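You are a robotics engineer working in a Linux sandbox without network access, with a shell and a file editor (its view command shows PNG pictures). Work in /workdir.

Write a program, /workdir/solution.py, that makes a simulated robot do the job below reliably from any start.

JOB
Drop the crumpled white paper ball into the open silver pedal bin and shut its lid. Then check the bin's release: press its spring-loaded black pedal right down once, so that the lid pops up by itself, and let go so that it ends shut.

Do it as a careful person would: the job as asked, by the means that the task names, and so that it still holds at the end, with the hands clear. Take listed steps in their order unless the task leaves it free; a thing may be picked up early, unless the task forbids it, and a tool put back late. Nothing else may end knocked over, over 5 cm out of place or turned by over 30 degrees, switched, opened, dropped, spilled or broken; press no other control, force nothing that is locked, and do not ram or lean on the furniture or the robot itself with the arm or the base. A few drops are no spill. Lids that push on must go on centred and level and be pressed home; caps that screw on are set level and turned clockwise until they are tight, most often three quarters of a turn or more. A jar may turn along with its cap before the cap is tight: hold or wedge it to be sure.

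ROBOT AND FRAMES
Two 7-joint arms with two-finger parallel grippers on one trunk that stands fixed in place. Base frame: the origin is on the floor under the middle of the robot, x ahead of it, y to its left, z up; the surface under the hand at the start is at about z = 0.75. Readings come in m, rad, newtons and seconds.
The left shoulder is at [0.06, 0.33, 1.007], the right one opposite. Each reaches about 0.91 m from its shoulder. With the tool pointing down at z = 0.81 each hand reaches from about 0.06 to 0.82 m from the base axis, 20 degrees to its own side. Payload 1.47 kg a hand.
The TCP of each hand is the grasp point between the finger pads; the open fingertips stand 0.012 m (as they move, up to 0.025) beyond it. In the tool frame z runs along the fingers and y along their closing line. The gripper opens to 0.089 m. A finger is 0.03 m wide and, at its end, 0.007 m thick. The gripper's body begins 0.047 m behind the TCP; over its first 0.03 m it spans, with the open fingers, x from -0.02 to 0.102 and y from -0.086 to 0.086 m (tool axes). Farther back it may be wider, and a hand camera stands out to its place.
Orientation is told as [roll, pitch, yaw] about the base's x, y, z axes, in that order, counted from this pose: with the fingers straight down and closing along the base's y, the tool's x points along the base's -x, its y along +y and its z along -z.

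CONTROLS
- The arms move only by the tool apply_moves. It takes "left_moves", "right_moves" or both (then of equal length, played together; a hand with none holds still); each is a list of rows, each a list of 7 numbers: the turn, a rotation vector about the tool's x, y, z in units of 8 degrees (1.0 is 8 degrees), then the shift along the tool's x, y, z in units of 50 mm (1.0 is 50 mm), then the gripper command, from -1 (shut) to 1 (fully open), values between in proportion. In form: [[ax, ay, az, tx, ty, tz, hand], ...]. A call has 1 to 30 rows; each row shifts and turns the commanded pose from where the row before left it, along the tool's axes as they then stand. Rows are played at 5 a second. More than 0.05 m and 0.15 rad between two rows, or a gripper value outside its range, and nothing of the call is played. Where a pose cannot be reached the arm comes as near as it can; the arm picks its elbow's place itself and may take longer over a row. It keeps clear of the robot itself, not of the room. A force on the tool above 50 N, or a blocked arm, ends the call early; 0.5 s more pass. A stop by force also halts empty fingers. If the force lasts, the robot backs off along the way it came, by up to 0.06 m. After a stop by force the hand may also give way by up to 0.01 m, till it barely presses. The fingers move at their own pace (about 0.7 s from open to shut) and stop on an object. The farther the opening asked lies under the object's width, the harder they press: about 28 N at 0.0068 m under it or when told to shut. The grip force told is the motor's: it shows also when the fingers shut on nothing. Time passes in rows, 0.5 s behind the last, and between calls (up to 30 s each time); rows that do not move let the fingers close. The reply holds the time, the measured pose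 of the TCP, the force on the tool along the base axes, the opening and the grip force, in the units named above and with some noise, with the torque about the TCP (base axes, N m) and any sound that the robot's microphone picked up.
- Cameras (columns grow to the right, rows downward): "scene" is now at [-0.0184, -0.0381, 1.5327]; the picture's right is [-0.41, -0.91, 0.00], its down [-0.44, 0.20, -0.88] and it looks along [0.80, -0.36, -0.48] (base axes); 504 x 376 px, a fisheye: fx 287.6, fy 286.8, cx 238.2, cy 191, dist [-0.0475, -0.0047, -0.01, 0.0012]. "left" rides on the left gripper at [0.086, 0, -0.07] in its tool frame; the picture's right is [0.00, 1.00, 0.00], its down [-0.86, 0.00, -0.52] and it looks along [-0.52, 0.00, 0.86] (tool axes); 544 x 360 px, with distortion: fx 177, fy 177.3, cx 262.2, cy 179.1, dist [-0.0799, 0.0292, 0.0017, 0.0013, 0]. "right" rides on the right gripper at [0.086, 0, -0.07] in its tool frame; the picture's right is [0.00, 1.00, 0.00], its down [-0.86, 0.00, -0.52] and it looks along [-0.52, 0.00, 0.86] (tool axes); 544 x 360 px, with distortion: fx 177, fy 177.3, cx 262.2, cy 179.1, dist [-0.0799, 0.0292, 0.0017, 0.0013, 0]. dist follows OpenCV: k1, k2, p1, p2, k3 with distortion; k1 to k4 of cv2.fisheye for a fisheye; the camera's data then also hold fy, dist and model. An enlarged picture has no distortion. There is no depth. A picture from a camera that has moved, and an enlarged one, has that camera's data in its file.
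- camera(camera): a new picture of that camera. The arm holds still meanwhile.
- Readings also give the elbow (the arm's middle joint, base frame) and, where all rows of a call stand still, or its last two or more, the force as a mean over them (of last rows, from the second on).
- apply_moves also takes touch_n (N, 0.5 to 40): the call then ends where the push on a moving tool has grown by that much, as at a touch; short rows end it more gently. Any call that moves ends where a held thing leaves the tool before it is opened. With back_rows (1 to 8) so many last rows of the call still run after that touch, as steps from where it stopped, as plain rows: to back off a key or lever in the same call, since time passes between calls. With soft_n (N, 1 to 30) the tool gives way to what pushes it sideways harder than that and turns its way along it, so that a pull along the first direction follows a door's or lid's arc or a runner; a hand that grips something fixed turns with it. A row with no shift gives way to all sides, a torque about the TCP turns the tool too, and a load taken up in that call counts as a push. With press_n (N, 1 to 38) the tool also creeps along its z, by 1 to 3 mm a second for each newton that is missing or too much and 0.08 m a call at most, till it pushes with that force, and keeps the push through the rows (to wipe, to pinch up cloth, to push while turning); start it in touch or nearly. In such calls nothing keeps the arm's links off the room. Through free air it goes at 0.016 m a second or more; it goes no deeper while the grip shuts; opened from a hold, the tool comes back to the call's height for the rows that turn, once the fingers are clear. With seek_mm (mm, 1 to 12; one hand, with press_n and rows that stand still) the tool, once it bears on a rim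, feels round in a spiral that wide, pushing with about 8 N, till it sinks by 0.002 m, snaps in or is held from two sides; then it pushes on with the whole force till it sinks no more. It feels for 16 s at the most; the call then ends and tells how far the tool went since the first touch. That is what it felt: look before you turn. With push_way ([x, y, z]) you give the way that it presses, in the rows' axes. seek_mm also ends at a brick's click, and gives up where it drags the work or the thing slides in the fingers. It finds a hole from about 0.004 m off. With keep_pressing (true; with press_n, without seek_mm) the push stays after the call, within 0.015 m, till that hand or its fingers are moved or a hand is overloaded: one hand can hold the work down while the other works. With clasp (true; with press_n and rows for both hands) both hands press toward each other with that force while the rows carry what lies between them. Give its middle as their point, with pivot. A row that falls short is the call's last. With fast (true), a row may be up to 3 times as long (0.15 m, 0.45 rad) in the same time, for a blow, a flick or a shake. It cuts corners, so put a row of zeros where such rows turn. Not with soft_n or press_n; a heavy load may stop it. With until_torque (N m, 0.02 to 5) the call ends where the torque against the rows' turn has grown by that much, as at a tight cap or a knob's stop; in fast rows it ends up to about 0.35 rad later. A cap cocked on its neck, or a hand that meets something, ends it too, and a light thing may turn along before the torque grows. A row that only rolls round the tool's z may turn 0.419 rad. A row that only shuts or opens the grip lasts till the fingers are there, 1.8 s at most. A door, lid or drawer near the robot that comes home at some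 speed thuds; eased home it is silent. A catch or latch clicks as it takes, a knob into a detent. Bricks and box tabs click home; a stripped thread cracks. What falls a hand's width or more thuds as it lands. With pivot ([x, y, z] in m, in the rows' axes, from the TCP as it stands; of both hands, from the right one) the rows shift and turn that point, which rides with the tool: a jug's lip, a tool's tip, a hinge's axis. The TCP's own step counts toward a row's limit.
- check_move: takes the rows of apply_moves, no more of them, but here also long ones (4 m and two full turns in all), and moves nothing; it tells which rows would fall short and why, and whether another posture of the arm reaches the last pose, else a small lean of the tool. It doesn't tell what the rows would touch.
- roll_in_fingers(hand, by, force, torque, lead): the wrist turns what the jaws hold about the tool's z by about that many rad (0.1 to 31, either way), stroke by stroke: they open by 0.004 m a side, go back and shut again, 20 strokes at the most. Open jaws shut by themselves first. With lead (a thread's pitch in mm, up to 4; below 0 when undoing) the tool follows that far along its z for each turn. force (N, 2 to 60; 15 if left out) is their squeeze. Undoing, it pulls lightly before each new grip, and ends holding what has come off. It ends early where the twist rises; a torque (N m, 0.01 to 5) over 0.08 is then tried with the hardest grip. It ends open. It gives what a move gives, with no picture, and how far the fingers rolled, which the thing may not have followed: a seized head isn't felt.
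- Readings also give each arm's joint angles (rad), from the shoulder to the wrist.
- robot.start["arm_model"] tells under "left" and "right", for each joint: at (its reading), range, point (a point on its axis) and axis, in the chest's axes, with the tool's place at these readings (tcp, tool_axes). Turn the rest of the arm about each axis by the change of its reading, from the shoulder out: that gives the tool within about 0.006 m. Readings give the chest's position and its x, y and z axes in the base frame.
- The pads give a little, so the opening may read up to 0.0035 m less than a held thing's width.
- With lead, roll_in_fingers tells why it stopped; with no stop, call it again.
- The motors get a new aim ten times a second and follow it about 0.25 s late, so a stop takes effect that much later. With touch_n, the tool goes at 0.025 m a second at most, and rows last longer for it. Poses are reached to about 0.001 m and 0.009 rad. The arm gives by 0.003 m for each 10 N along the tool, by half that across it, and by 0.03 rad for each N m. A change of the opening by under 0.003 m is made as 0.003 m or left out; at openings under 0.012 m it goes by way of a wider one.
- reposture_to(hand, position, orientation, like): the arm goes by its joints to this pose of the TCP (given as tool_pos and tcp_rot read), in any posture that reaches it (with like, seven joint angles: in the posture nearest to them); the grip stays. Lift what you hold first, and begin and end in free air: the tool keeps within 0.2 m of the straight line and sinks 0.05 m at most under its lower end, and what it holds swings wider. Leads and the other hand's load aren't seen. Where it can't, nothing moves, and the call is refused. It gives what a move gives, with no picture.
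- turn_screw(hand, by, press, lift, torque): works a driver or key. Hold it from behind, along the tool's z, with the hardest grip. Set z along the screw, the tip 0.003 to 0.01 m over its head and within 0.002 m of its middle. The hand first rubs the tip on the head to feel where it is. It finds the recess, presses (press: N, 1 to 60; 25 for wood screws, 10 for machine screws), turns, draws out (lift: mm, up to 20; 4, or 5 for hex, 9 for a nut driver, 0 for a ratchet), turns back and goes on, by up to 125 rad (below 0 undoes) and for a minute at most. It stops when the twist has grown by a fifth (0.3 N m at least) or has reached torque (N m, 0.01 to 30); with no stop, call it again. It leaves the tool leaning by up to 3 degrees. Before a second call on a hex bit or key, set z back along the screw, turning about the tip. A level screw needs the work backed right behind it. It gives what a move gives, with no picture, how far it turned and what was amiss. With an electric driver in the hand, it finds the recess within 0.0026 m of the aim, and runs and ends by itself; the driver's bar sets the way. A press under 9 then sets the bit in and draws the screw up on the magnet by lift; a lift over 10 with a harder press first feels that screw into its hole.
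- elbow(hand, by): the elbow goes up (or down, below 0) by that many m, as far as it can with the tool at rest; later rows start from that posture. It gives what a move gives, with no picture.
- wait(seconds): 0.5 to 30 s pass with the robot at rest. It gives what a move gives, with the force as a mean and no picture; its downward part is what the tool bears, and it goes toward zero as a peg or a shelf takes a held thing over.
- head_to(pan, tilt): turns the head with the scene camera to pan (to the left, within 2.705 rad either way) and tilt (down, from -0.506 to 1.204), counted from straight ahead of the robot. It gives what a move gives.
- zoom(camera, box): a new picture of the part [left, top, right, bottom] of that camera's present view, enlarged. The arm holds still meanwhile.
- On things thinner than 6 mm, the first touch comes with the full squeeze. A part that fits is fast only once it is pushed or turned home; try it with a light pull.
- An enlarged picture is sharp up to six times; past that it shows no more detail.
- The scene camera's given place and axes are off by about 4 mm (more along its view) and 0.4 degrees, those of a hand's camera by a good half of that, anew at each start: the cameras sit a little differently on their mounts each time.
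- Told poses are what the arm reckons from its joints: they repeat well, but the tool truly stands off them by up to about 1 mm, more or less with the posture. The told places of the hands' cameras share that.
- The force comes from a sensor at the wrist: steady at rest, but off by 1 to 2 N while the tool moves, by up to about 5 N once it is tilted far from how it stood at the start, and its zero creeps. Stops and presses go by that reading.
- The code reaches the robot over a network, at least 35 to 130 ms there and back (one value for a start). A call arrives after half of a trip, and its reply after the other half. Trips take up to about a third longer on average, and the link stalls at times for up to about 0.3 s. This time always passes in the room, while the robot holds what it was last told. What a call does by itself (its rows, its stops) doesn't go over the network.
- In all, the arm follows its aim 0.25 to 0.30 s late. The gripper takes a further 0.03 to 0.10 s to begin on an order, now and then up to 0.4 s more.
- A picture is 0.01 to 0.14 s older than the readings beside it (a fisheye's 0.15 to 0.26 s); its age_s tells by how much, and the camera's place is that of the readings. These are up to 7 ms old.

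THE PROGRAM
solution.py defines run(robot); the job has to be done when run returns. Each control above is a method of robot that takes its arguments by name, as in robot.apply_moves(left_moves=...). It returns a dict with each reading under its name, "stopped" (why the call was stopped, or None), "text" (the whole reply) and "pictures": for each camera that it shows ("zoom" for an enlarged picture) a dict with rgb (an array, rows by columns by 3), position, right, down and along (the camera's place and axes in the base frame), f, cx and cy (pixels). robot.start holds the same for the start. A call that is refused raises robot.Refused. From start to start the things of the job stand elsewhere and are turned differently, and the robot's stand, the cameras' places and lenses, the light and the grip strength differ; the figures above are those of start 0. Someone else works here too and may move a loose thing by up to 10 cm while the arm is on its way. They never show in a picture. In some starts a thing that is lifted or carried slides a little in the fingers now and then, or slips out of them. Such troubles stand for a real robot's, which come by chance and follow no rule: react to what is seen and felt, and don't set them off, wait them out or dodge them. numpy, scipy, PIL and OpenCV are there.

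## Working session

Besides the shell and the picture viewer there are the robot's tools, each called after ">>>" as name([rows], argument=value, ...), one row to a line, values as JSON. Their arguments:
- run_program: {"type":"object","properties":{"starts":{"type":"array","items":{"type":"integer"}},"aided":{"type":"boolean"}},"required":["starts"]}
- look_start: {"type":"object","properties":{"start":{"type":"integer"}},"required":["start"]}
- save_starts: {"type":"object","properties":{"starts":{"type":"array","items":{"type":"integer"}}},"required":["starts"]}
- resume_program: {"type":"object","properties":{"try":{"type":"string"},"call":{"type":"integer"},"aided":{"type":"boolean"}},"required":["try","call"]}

Start 0 reads:
time: 0.0
left_tool_pos: [0.3273, 0.3303, 1.2292]
left_tcp_rot: [0.0, 0.0, 0.0]
left_contact_force: [0.0, 0.0, 0.0]
left_wrist_torque: [0.0, 0.0, 0.0]
left_finger_gap: 0.0889
left_grip_force: 0.0
left_joint angles: [1.52, -0.895, -0.571, 1.695, -0.541, 2.183, -2.335]
left_elbow: [0.0781, 0.5321, 1.2251]
right_tool_pos: [0.3267, -0.3299, 1.2294]
right_tcp_rot: [0.0, 0.0, 0.0]
right_contact_force: [0.0, 0.0, 0.0]
right_wrist_torque: [0.0, 0.0, 0.0]
right_finger_gap: 0.0889
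right_grip_force: 0.1
right_joint angles: [1.054, -0.702, -0.497, 1.731, -0.349, 2.025, -2.639]
right_elbow: [0.0059, -0.4758, 1.261]
chest position: [0.0, -0.0001, 1.007]
chest axes: [[1.0, 0.0, 0.0], [0.0, 1.0, 0.0], [0.0, 0.0, 1.0]]
head pan, tilt: [-0.428, 0.506]
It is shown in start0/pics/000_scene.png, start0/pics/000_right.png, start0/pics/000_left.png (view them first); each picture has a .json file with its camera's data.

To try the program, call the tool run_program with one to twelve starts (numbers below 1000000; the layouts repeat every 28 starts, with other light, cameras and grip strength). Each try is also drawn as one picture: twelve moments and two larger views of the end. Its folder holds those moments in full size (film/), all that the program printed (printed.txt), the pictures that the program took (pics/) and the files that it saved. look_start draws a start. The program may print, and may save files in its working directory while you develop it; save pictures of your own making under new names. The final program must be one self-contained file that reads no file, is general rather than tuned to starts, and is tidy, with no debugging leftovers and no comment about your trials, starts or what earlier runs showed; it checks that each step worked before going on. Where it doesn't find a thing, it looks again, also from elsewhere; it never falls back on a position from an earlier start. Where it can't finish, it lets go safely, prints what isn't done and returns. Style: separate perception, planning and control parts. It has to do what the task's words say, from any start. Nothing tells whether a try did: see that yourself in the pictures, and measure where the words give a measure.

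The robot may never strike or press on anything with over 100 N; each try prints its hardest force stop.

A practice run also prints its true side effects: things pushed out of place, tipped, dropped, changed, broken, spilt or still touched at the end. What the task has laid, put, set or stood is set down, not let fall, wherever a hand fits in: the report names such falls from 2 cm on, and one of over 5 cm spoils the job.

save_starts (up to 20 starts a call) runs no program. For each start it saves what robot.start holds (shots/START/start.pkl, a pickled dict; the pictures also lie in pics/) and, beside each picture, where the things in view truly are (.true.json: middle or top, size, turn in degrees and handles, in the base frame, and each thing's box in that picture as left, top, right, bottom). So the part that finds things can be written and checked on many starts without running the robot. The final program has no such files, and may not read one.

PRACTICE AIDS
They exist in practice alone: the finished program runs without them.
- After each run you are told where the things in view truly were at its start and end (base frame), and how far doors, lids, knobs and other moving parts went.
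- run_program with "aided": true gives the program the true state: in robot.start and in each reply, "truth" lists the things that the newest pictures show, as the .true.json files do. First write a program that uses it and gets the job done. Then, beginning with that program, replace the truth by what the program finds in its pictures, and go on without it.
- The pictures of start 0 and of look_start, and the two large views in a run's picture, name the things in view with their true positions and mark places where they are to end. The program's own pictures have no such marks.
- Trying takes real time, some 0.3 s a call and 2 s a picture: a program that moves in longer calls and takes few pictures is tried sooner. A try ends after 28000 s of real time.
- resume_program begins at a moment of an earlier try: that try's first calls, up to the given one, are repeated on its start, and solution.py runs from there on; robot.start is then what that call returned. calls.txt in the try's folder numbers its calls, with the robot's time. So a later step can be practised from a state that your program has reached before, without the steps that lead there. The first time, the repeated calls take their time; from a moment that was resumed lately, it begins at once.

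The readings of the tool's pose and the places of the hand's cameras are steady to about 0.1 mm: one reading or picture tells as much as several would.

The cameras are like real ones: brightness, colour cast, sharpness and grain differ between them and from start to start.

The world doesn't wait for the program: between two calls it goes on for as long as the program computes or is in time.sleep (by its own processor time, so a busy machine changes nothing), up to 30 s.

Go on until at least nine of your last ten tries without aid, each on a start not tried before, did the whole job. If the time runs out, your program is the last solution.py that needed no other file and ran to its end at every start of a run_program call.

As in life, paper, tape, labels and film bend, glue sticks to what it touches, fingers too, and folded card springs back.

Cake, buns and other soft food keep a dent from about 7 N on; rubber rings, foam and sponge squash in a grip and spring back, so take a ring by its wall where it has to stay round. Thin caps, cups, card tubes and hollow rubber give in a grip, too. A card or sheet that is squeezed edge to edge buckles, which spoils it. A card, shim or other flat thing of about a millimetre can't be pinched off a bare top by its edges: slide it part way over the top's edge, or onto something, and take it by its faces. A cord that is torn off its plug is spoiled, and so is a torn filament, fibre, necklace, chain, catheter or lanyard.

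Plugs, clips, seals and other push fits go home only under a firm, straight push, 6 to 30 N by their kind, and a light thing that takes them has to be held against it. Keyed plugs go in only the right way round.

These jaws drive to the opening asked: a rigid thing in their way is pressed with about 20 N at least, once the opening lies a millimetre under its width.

```bash
cd /workdir; ls -laR . | head -50; cat start0/pics/*.json
```

```text
.:
total 16
drwxr-xr-x  4 agent agent 4096 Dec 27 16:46 .
drwxr-xr-x 22 root  root  4096 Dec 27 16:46 ..
drwxr-xr-x  2 agent agent 4096 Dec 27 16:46 pics
drwxr-xr-x  3 agent agent 4096 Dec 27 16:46 start0

./pics:
total 8
drwxr-xr-x 2 agent agent 4096 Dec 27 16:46 .
drwxr-xr-x 4 agent agent 4096 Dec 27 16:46 ..

./start0:
total 12
drwxr-xr-x 3 agent agent 4096 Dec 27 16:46 .
drwxr-xr-x 4 agent agent 4096 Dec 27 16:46 ..
drwxr-xr-x 2 agent agent 4096 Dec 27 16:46 pics

./start0/pics:
total 832
drwxr-xr-x 2 agent agent   4096 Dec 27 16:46 .
drwxr-xr-x 3 agent agent   4096 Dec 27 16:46 ..
-rw-r--r-- 1 agent agent    273 Jan  1  1970 000_left.json
-rw-r--r-- 1 agent agent 292288 Jan  1  1970 000_left.png
-rw-r--r-- 1 agent agent    270 Jan  1  1970 000_right.json
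-rw-r--r-- 1 agent agent 260054 Jan  1  1970 000_right.png
-rw-r--r-- 1 agent agent    274 Jan  1  1970 000_scene.json
-rw-r--r-- 1 agent agent 270778 Jan  1  1970 000_scene.png
{"position": [0.2402, 0.3296, 1.2995], "right": [-0.0011, 1.0, 0.0003], "down": [0.8555, 0.0008, 0.5178], "along": [0.5178, 0.0008, -0.8555], "f": 177.0, "cx": 262.2, "cy": 179.1, "fy": 177.3, "dist": [-0.0799, 0.0292, 0.0017, 0.0013, 0], "model": "radial", "age_s": 0.023}{"position": [0.2416, -0.3296, 1.2996], "right": [-0.0005, 1.0, 0.0004], "down": [0.856, 0.0002, 0.517], "along": [0.517, 0.0006, -0.856], "f": 177.0, "cx": 262.2, "cy": 179.1, "fy": 177.3, "dist": [-0.0799, 0.0292, 0.0017, 0.0013, 0], "model": "radial", "age_s": 0.021}{"position": [-0.0184, -0.0381, 1.5327], "right": [-0.4145, -0.91, 0.0], "down": [-0.4406, 0.2007, -0.875], "along": [0.7963, -0.3627, -0.4842], "f": 287.6, "cx": 238.2, "cy": 191.0, "fy": 286.8, "dist": [-0.0475, -0.0047, -0.01, 0.0012], "model": "fisheye", "age_s": 0.212}
```

View /workdir/start0/pics/000_scene.png

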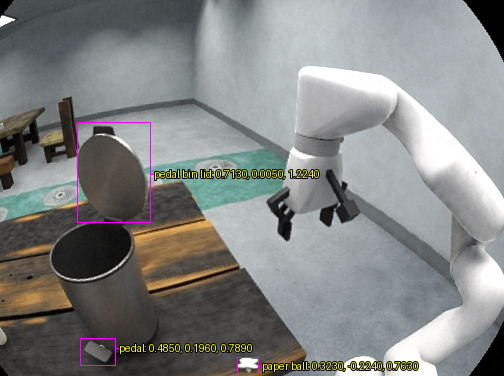

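View /workdir/start0/pics/000_right.png

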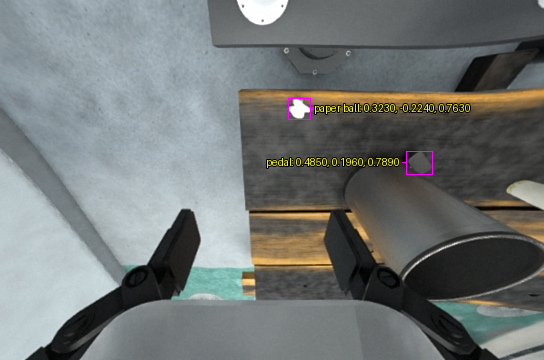

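View /workdir/start0/pics/000_left.png

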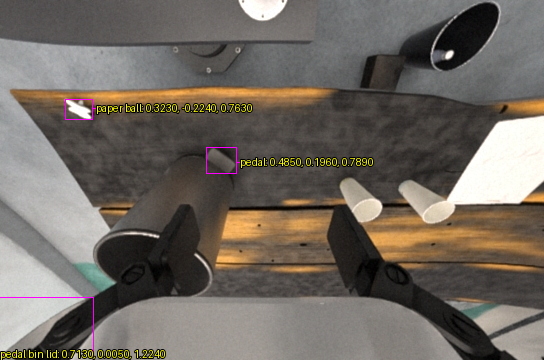

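>>> save_starts(starts=[0,1,2,3,4,5,6,7,8,9,10,11,12,13,14,15,16,17,18,19])

```text
shots/0: start.pkl, pics/000_scene.true.json, pics/000_right.true.json, pics/000_left.true.json
shots/1: start.pkl, pics/000_scene.true.json, pics/000_right.true.json, pics/000_left.true.json
shots/2: start.pkl, pics/000_scene.true.json, pics/000_right.true.json, pics/000_left.true.json
shots/3: start.pkl, pics/000_scene.true.json, pics/000_right.true.json, pics/000_left.true.json
shots/4: start.pkl, pics/000_scene.true.json, pics/000_right.true.json, pics/000_left.true.json
shots/5: start.pkl, pics/000_scene.true.json, pics/000_right.true.json, pics/000_left.true.json
shots/6: start.pkl, pics/000_scene.true.json, pics/000_right.true.json, pics/000_left.true.json
shots/7: start.pkl, pics/000_scene.true.json, pics/000_right.true.json, pics/000_left.true.json
shots/8: start.pkl, pics/000_scene.true.json, pics/000_right.true.json, pics/000_left.true.json
shots/9: start.pkl, pics/000_scene.true.json, pics/000_right.true.json, pics/000_left.true.json
shots/10: start.pkl, pics/000_scene.true.json, pics/000_right.true.json, pics/000_left.true.json
shots/11: start.pkl, pics/000_scene.true.json, pics/000_right.true.json, pics/000_left.true.json
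shots/12: start.pkl, pics/000_scene.true.json, pics/000_right.true.json, pics/000_left.true.json
shots/13: start.pkl, pics/000_scene.true.json, pics/000_right.true.json, pics/000_left.true.json
shots/14: start.pkl, pics/000_scene.true.json, pics/000_right.true.json, pics/000_left.true.json
shots/15: start.pkl, pics/000_scene.true.json, pics/000_right.true.json, pics/000_left.true.json
shots/16: start.pkl, pics/000_scene.true.json, pics/000_right.true.json, pics/000_left.true.json
shots/17: start.pkl, pics/000_scene.true.json, pics/000_right.true.json, pics/000_left.true.json
shots/18: start.pkl, pics/000_scene.true.json, pics/000_right.true.json, pics/000_left.true.json
shots/19: start.pkl, pics/000_scene.true.json, pics/000_right.true.json, pics/000_left.true.json
```

```bash
cd /workdir; ls shots/0 shots/0/pics; cat shots/0/pics/*.true.json; python3 -c "
import pickle
d=pickle.load(open('shots/0/start.pkl','rb'))
for k,v in d.items():
    if k=='pictures':
        for c,p in v.items(): print(c,{a:(b if a!='rgb' else b.shape) for a,b in p.items()})
    else: print(k,repr(v))
"; nproc; free -g; python3 -V; pip list 2>/dev/null
```

```text
shots/0:
pics
start.pkl

shots/0/pics:
000_left.json
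000_left.png
000_left.true.json
000_right.json
000_right.png
000_right.true.json
000_scene.json
000_scene.png
000_scene.true.json
{"time_s": 0.0, "things": [{"name": "paper ball", "centre": [0.323, -0.224, 0.763], "size": [0.06, 0.052, 0.045], "yaw": 39.0, "tilt": 27, "foot_top_z": [0.726, 0.799], "box": [65, 99, 92, 119]}, {"name": "pedal bin lid", "centre": [0.713, 0.005, 1.224], "handles": [[0.711, 0.007, 1.36]], "moves": "turns", "axis": [0.64, 0.77, 0.0], "pivot": [0.696, 0.02, 1.099], "now": 94.0, "shut_open": [0.0, 94.0], "box": [-60, 297, 93, 410]}, {"name": "pedal", "centre": [0.485, 0.196, 0.789], "handles": [[0.483, 0.198, 0.794]], "moves": "turns", "axis": [-0.64, -0.77, 0.0], "pivot": [0.673, 0.039, 0.786], "now": -0.0, "shut_open": [0.0, 6.0], "box": [206, 147, 236, 173]}]}{"time_s": 0.0, "things": [{"name": "paper ball", "centre": [0.323, -0.224, 0.763], "size": [0.06, 0.052, 0.045], "yaw": 39.0, "tilt": 27, "foot_top_z": [0.726, 0.799], "box": [288, 98, 310, 119]}, {"name": "pedal bin lid", "centre": [0.713, 0.005, 1.224], "handles": [[0.711, 0.007, 1.36]], "moves": "turns", "axis": [0.64, 0.77, 0.0], "pivot": [0.696, 0.02, 1.099], "now": 94.0, "shut_open": [0.0, 94.0]}, {"name": "pedal", "centre": [0.485, 0.196, 0.789], "handles": [[0.483, 0.198, 0.794]], "moves": "turns", "axis": [-0.64, -0.77, 0.0], "pivot": [0.673, 0.039, 0.786], "now": -0.0, "shut_open": [0.0, 6.0], "box": [406, 151, 432, 174]}]}{"time_s": 0.0, "things": [{"name": "paper ball", "centre": [0.323, -0.224, 0.763], "size": [0.06, 0.052, 0.045], "yaw": 39.0, "tilt": 27, "foot_top_z": [0.726, 0.799], "box": [237, 357, 258, 373]}, {"name": "pedal bin lid", "centre": [0.713, 0.005, 1.224], "handles": [[0.711, 0.007, 1.36]], "moves": "turns", "axis": [0.64, 0.77, 0.0], "pivot": [0.696, 0.02,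 1.099], "now": 94.0, "shut_open": [0.0, 94.0], "box": [77, 122, 150, 222]}, {"name": "pedal", "centre": [0.485, 0.196, 0.789], "handles": [[0.483, 0.198, 0.794]], "moves": "turns", "axis": [-0.64, -0.77, 0.0], "pivot": [0.673, 0.039, 0.786], "now": -0.0, "shut_open": [0.0, 6.0], "box": [80, 338, 115, 365]}]}stopped None
text 'time: 0.0\nleft_tool_pos: [0.3273, 0.3303, 1.2292]\nleft_tcp_rot: [0.0, 0.0, 0.0]\nleft_contact_force: [0.0, 0.0, 0.0]\nleft_wrist_torque: [0.0, 0.0, 0.0]\nleft_finger_gap: 0.0889\nleft_grip_force: 0.0\nleft_joint angles: [1.52, -0.895, -0.571, 1.695, -0.541, 2.183, -2.335]\nleft_elbow: [0.0781, 0.5321, 1.2251]\nright_tool_pos: [0.3267, -0.3299, 1.2294]\nright_tcp_rot: [0.0, 0.0, 0.0]\nright_contact_force: [0.0, 0.0, 0.0]\nright_wrist_torque: [0.0, 0.0, 0.0]\nright_finger_gap: 0.0889\nright_grip_force: 0.1\nright_joint angles: [1.054, -0.702, -0.497, 1.731, -0.349, 2.025, -2.639]\nright_elbow: [0.0059, -0.4758, 1.261]\nchest position: [0.0, -0.0001, 1.007]\nchest axes: [[1.0, 0.0, 0.0], [0.0, 1.0, 0.0], [0.0, 0.0, 1.0]]\nhead pan, tilt: [-0.428, 0.506]'
time 0.0
left_tool_pos [0.3273, 0.3303, 1.2292]
left_tcp_rot [0.0, 0.0, 0.0]
left_contact_force [0.0, 0.0, 0.0]
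left_wrist_torque [0.0, 0.0, 0.0]
left_finger_gap 0.0889
left_grip_force 0.0
left_joint angles [1.52, -0.895, -0.571, 1.695, -0.541, 2.183, -2.335]
left_elbow [0.0781, 0.5321, 1.2251]
right_tool_pos [0.3267, -0.3299, 1.2294]
right_tcp_rot [0.0, 0.0, 0.0]
right_contact_force [0.0, 0.0, 0.0]
right_wrist_torque [0.0, 0.0, 0.0]
right_finger_gap 0.0889
right_grip_force 0.1
right_joint angles [1.054, -0.702, -0.497, 1.731, -0.349, 2.025, -2.639]
right_elbow [0.0059, -0.4758, 1.261]
chest position [0.0, -0.0001, 1.007]
chest axes [[1.0, 0.0, 0.0], [0.0, 1.0, 0.0], [0.0, 0.0, 1.0]]
head pan, tilt [-0.428, 0.506]
scene {'position': array([-0.0184, -0.0381,  1.5327]), 'right': array([-0.4145, -0.91  ,  0.    ]), 'down': array([-0.4406,  0.2007, -0.875 ]), 'along': array([ 0.7963, -0.3627, -0.4842]), 'f': 287.6, 'cx': 238.2, 'cy': 191.0, 'fy': 286.8, 'dist': array([-0.0475, -0.0047, -0.01  ,  0.0012]), 'model': 'fisheye', 'age_s': 0.212, 'rgb': (376, 504, 3)}
right {'position': array([ 0.2416, -0.3296,  1.2996]), 'right': array([-5.e-04,  1.e+00,  4.e-04]), 'down': array([8.56e-01, 2.00e-04, 5.17e-01]), 'along': array([ 5.17e-01,  6.00e-04, -8.56e-01]), 'f': 177.0, 'cx': 262.2, 'cy': 179.1, 'fy': 177.3, 'dist': array([-0.0799,  0.0292,  0.0017,  0.0013,  0.    ]), 'model': 'radial', 'age_s': 0.021, 'rgb': (360, 544, 3)}
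left {'position': array([0.2402, 0.3296, 1.2995]), 'right': array([-1.1e-03,  1.0e+00,  3.0e-04]), 'down': array([8.555e-01, 8.000e-04, 5.178e-01]), 'along': array([ 5.178e-01,  8.000e-04, -8.555e-01]), 'f': 177.0, 'cx': 262.2, 'cy': 179.1, 'fy': 177.3, 'dist': array([-0.0799,  0.0292,  0.0017,  0.0013,  0.    ]), 'model': 'radial', 'age_s': 0.023, 'rgb': (360, 544, 3)}
arm_model {'left': {'at': [1.51948, -0.8957, -0.5702, 1.69419, -0.5414, 2.18271, -2.33577], 'range': [[-3.05433, 3.05433], [-2.02458, 2.05949], [-3.05433, 3.05433], [-0.05236, 3.15905], [-3.05433, 3.05433], [-1.65806, 3.10669], [-3.05433, 3.05433]], 'point': [[0.06, 0.33, 0.0], [0.06, 0.33, 0.0], [0.0483, 0.5584, 0.1831], [0.078, 0.5323, 0.2176], [0.2744, 0.3855, 0.469], [0.2744, 0.3855, 0.469], [0.3271, 0.3306, 0.372]], 'axis': [[0.0, 0.0, -1.0], [0.9987, 0.0512, 0.0], [0.04, -0.7797, -0.6249], [0.8234, 0.38, -0.4214], [-0.5667, 0.5898, -0.5753], [0.7211, 0.6928, 0.0001], [-0.0007, 0.0007, 1.0]], 'slides': [False, False, False, False, False, False, False], 'tcp': [0.3272, 0.3305, 0.2222], 'tool_axes': [[-1.0, -0.0005, -0.0007], [-0.0005, 1.0, -0.0007], [0.0007, -0.0007, -1.0]]}, 'right': {'at': [1.05383, -0.70127, -0.49707, 1.73084, -0.34976, 2.02476, -2.63929], 'range': [[-3.05433, 3.05433], [-2.02458, 2.05949], [-3.05433, 3.05433], [-0.05236, 3.15905], [-3.05433, 3.05433], [-1.65806, 3.10669], [-3.05433, 3.05433]], 'point': [[0.06, -0.33, 0.0], [0.06, -0.33, 0.0], [-0.0334, -0.4943, 0.2239], [0.0058, -0.476, 0.2536], [0.2604, -0.3664, 0.4691], [0.2604, -0.3664, 0.4691], [0.327, -0.3298, 0.3721]], 'axis': [[0.0, 0.0, 1.0], [-0.8693, 0.4943, 0.0], [-0.3189, -0.5608, 0.7641], [-0.584, 0.7512, 0.3077], [0.7878, 0.433, 0.4381], [-0.4815, 0.8765, -0.0004], [-0.0003, -0.0006, -1.0]], 'slides': [False, False,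 False, False, False, False, False], 'tcp': [0.3269, -0.3299, 0.2223], 'tool_axes': [[-1.0, 0.0, 0.0003], [0.0, 1.0, -0.0006], [-0.0003, -0.0006, -1.0]]}}
2
               total        used        free      shared  buff/cache   available
Mem:               3           0           3           0           0           3
Swap:              0           0           0
Python 3.13.15
```

>>> save_starts(starts=[20,21,22,23,24,25,26,27,28,29,30,31,32,33,34,35,36,37,38,39])

```text
shots/20: start.pkl, pics/000_scene.true.json, pics/000_right.true.json, pics/000_left.true.json
shots/21: start.pkl, pics/000_scene.true.json, pics/000_right.true.json, pics/000_left.true.json
shots/22: start.pkl, pics/000_scene.true.json, pics/000_right.true.json, pics/000_left.true.json
shots/23: start.pkl, pics/000_scene.true.json, pics/000_right.true.json, pics/000_left.true.json
shots/24: start.pkl, pics/000_scene.true.json, pics/000_right.true.json, pics/000_left.true.json
shots/25: start.pkl, pics/000_scene.true.json, pics/000_right.true.json, pics/000_left.true.json
shots/26: start.pkl, pics/000_scene.true.json, pics/000_right.true.json, pics/000_left.true.json
shots/27: start.pkl, pics/000_scene.true.json, pics/000_right.true.json, pics/000_left.true.json
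shots/28: start.pkl, pics/000_scene.true.json, pics/000_right.true.json, pics/000_left.true.json
shots/29: start.pkl, pics/000_scene.true.json, pics/000_right.true.json, pics/000_left.true.json
shots/30: start.pkl, pics/000_scene.true.json, pics/000_right.true.json, pics/000_left.true.json
shots/31: start.pkl, pics/000_scene.true.json, pics/000_right.true.json, pics/000_left.true.json
shots/32: start.pkl, pics/000_scene.true.json, pics/000_right.true.json, pics/000_left.true.json
shots/33: start.pkl, pics/000_scene.true.json, pics/000_right.true.json, pics/000_left.true.json
shots/34: start.pkl, pics/000_scene.true.json, pics/000_right.true.json, pics/000_left.true.json
shots/35: start.pkl, pics/000_scene.true.json, pics/000_right.true.json, pics/000_left.true.json
shots/36: start.pkl, pics/000_scene.true.json, pics/000_right.true.json, pics/000_left.true.json
shots/37: start.pkl, pics/000_scene.true.json, pics/000_right.true.json, pics/000_left.true.json
shots/38: start.pkl, pics/000_scene.true.json, pics/000_right.true.json, pics/000_left.true.json
shots/39: start.pkl, pics/000_scene.true.json, pics/000_right.true.json, pics/000_left.true.json
```

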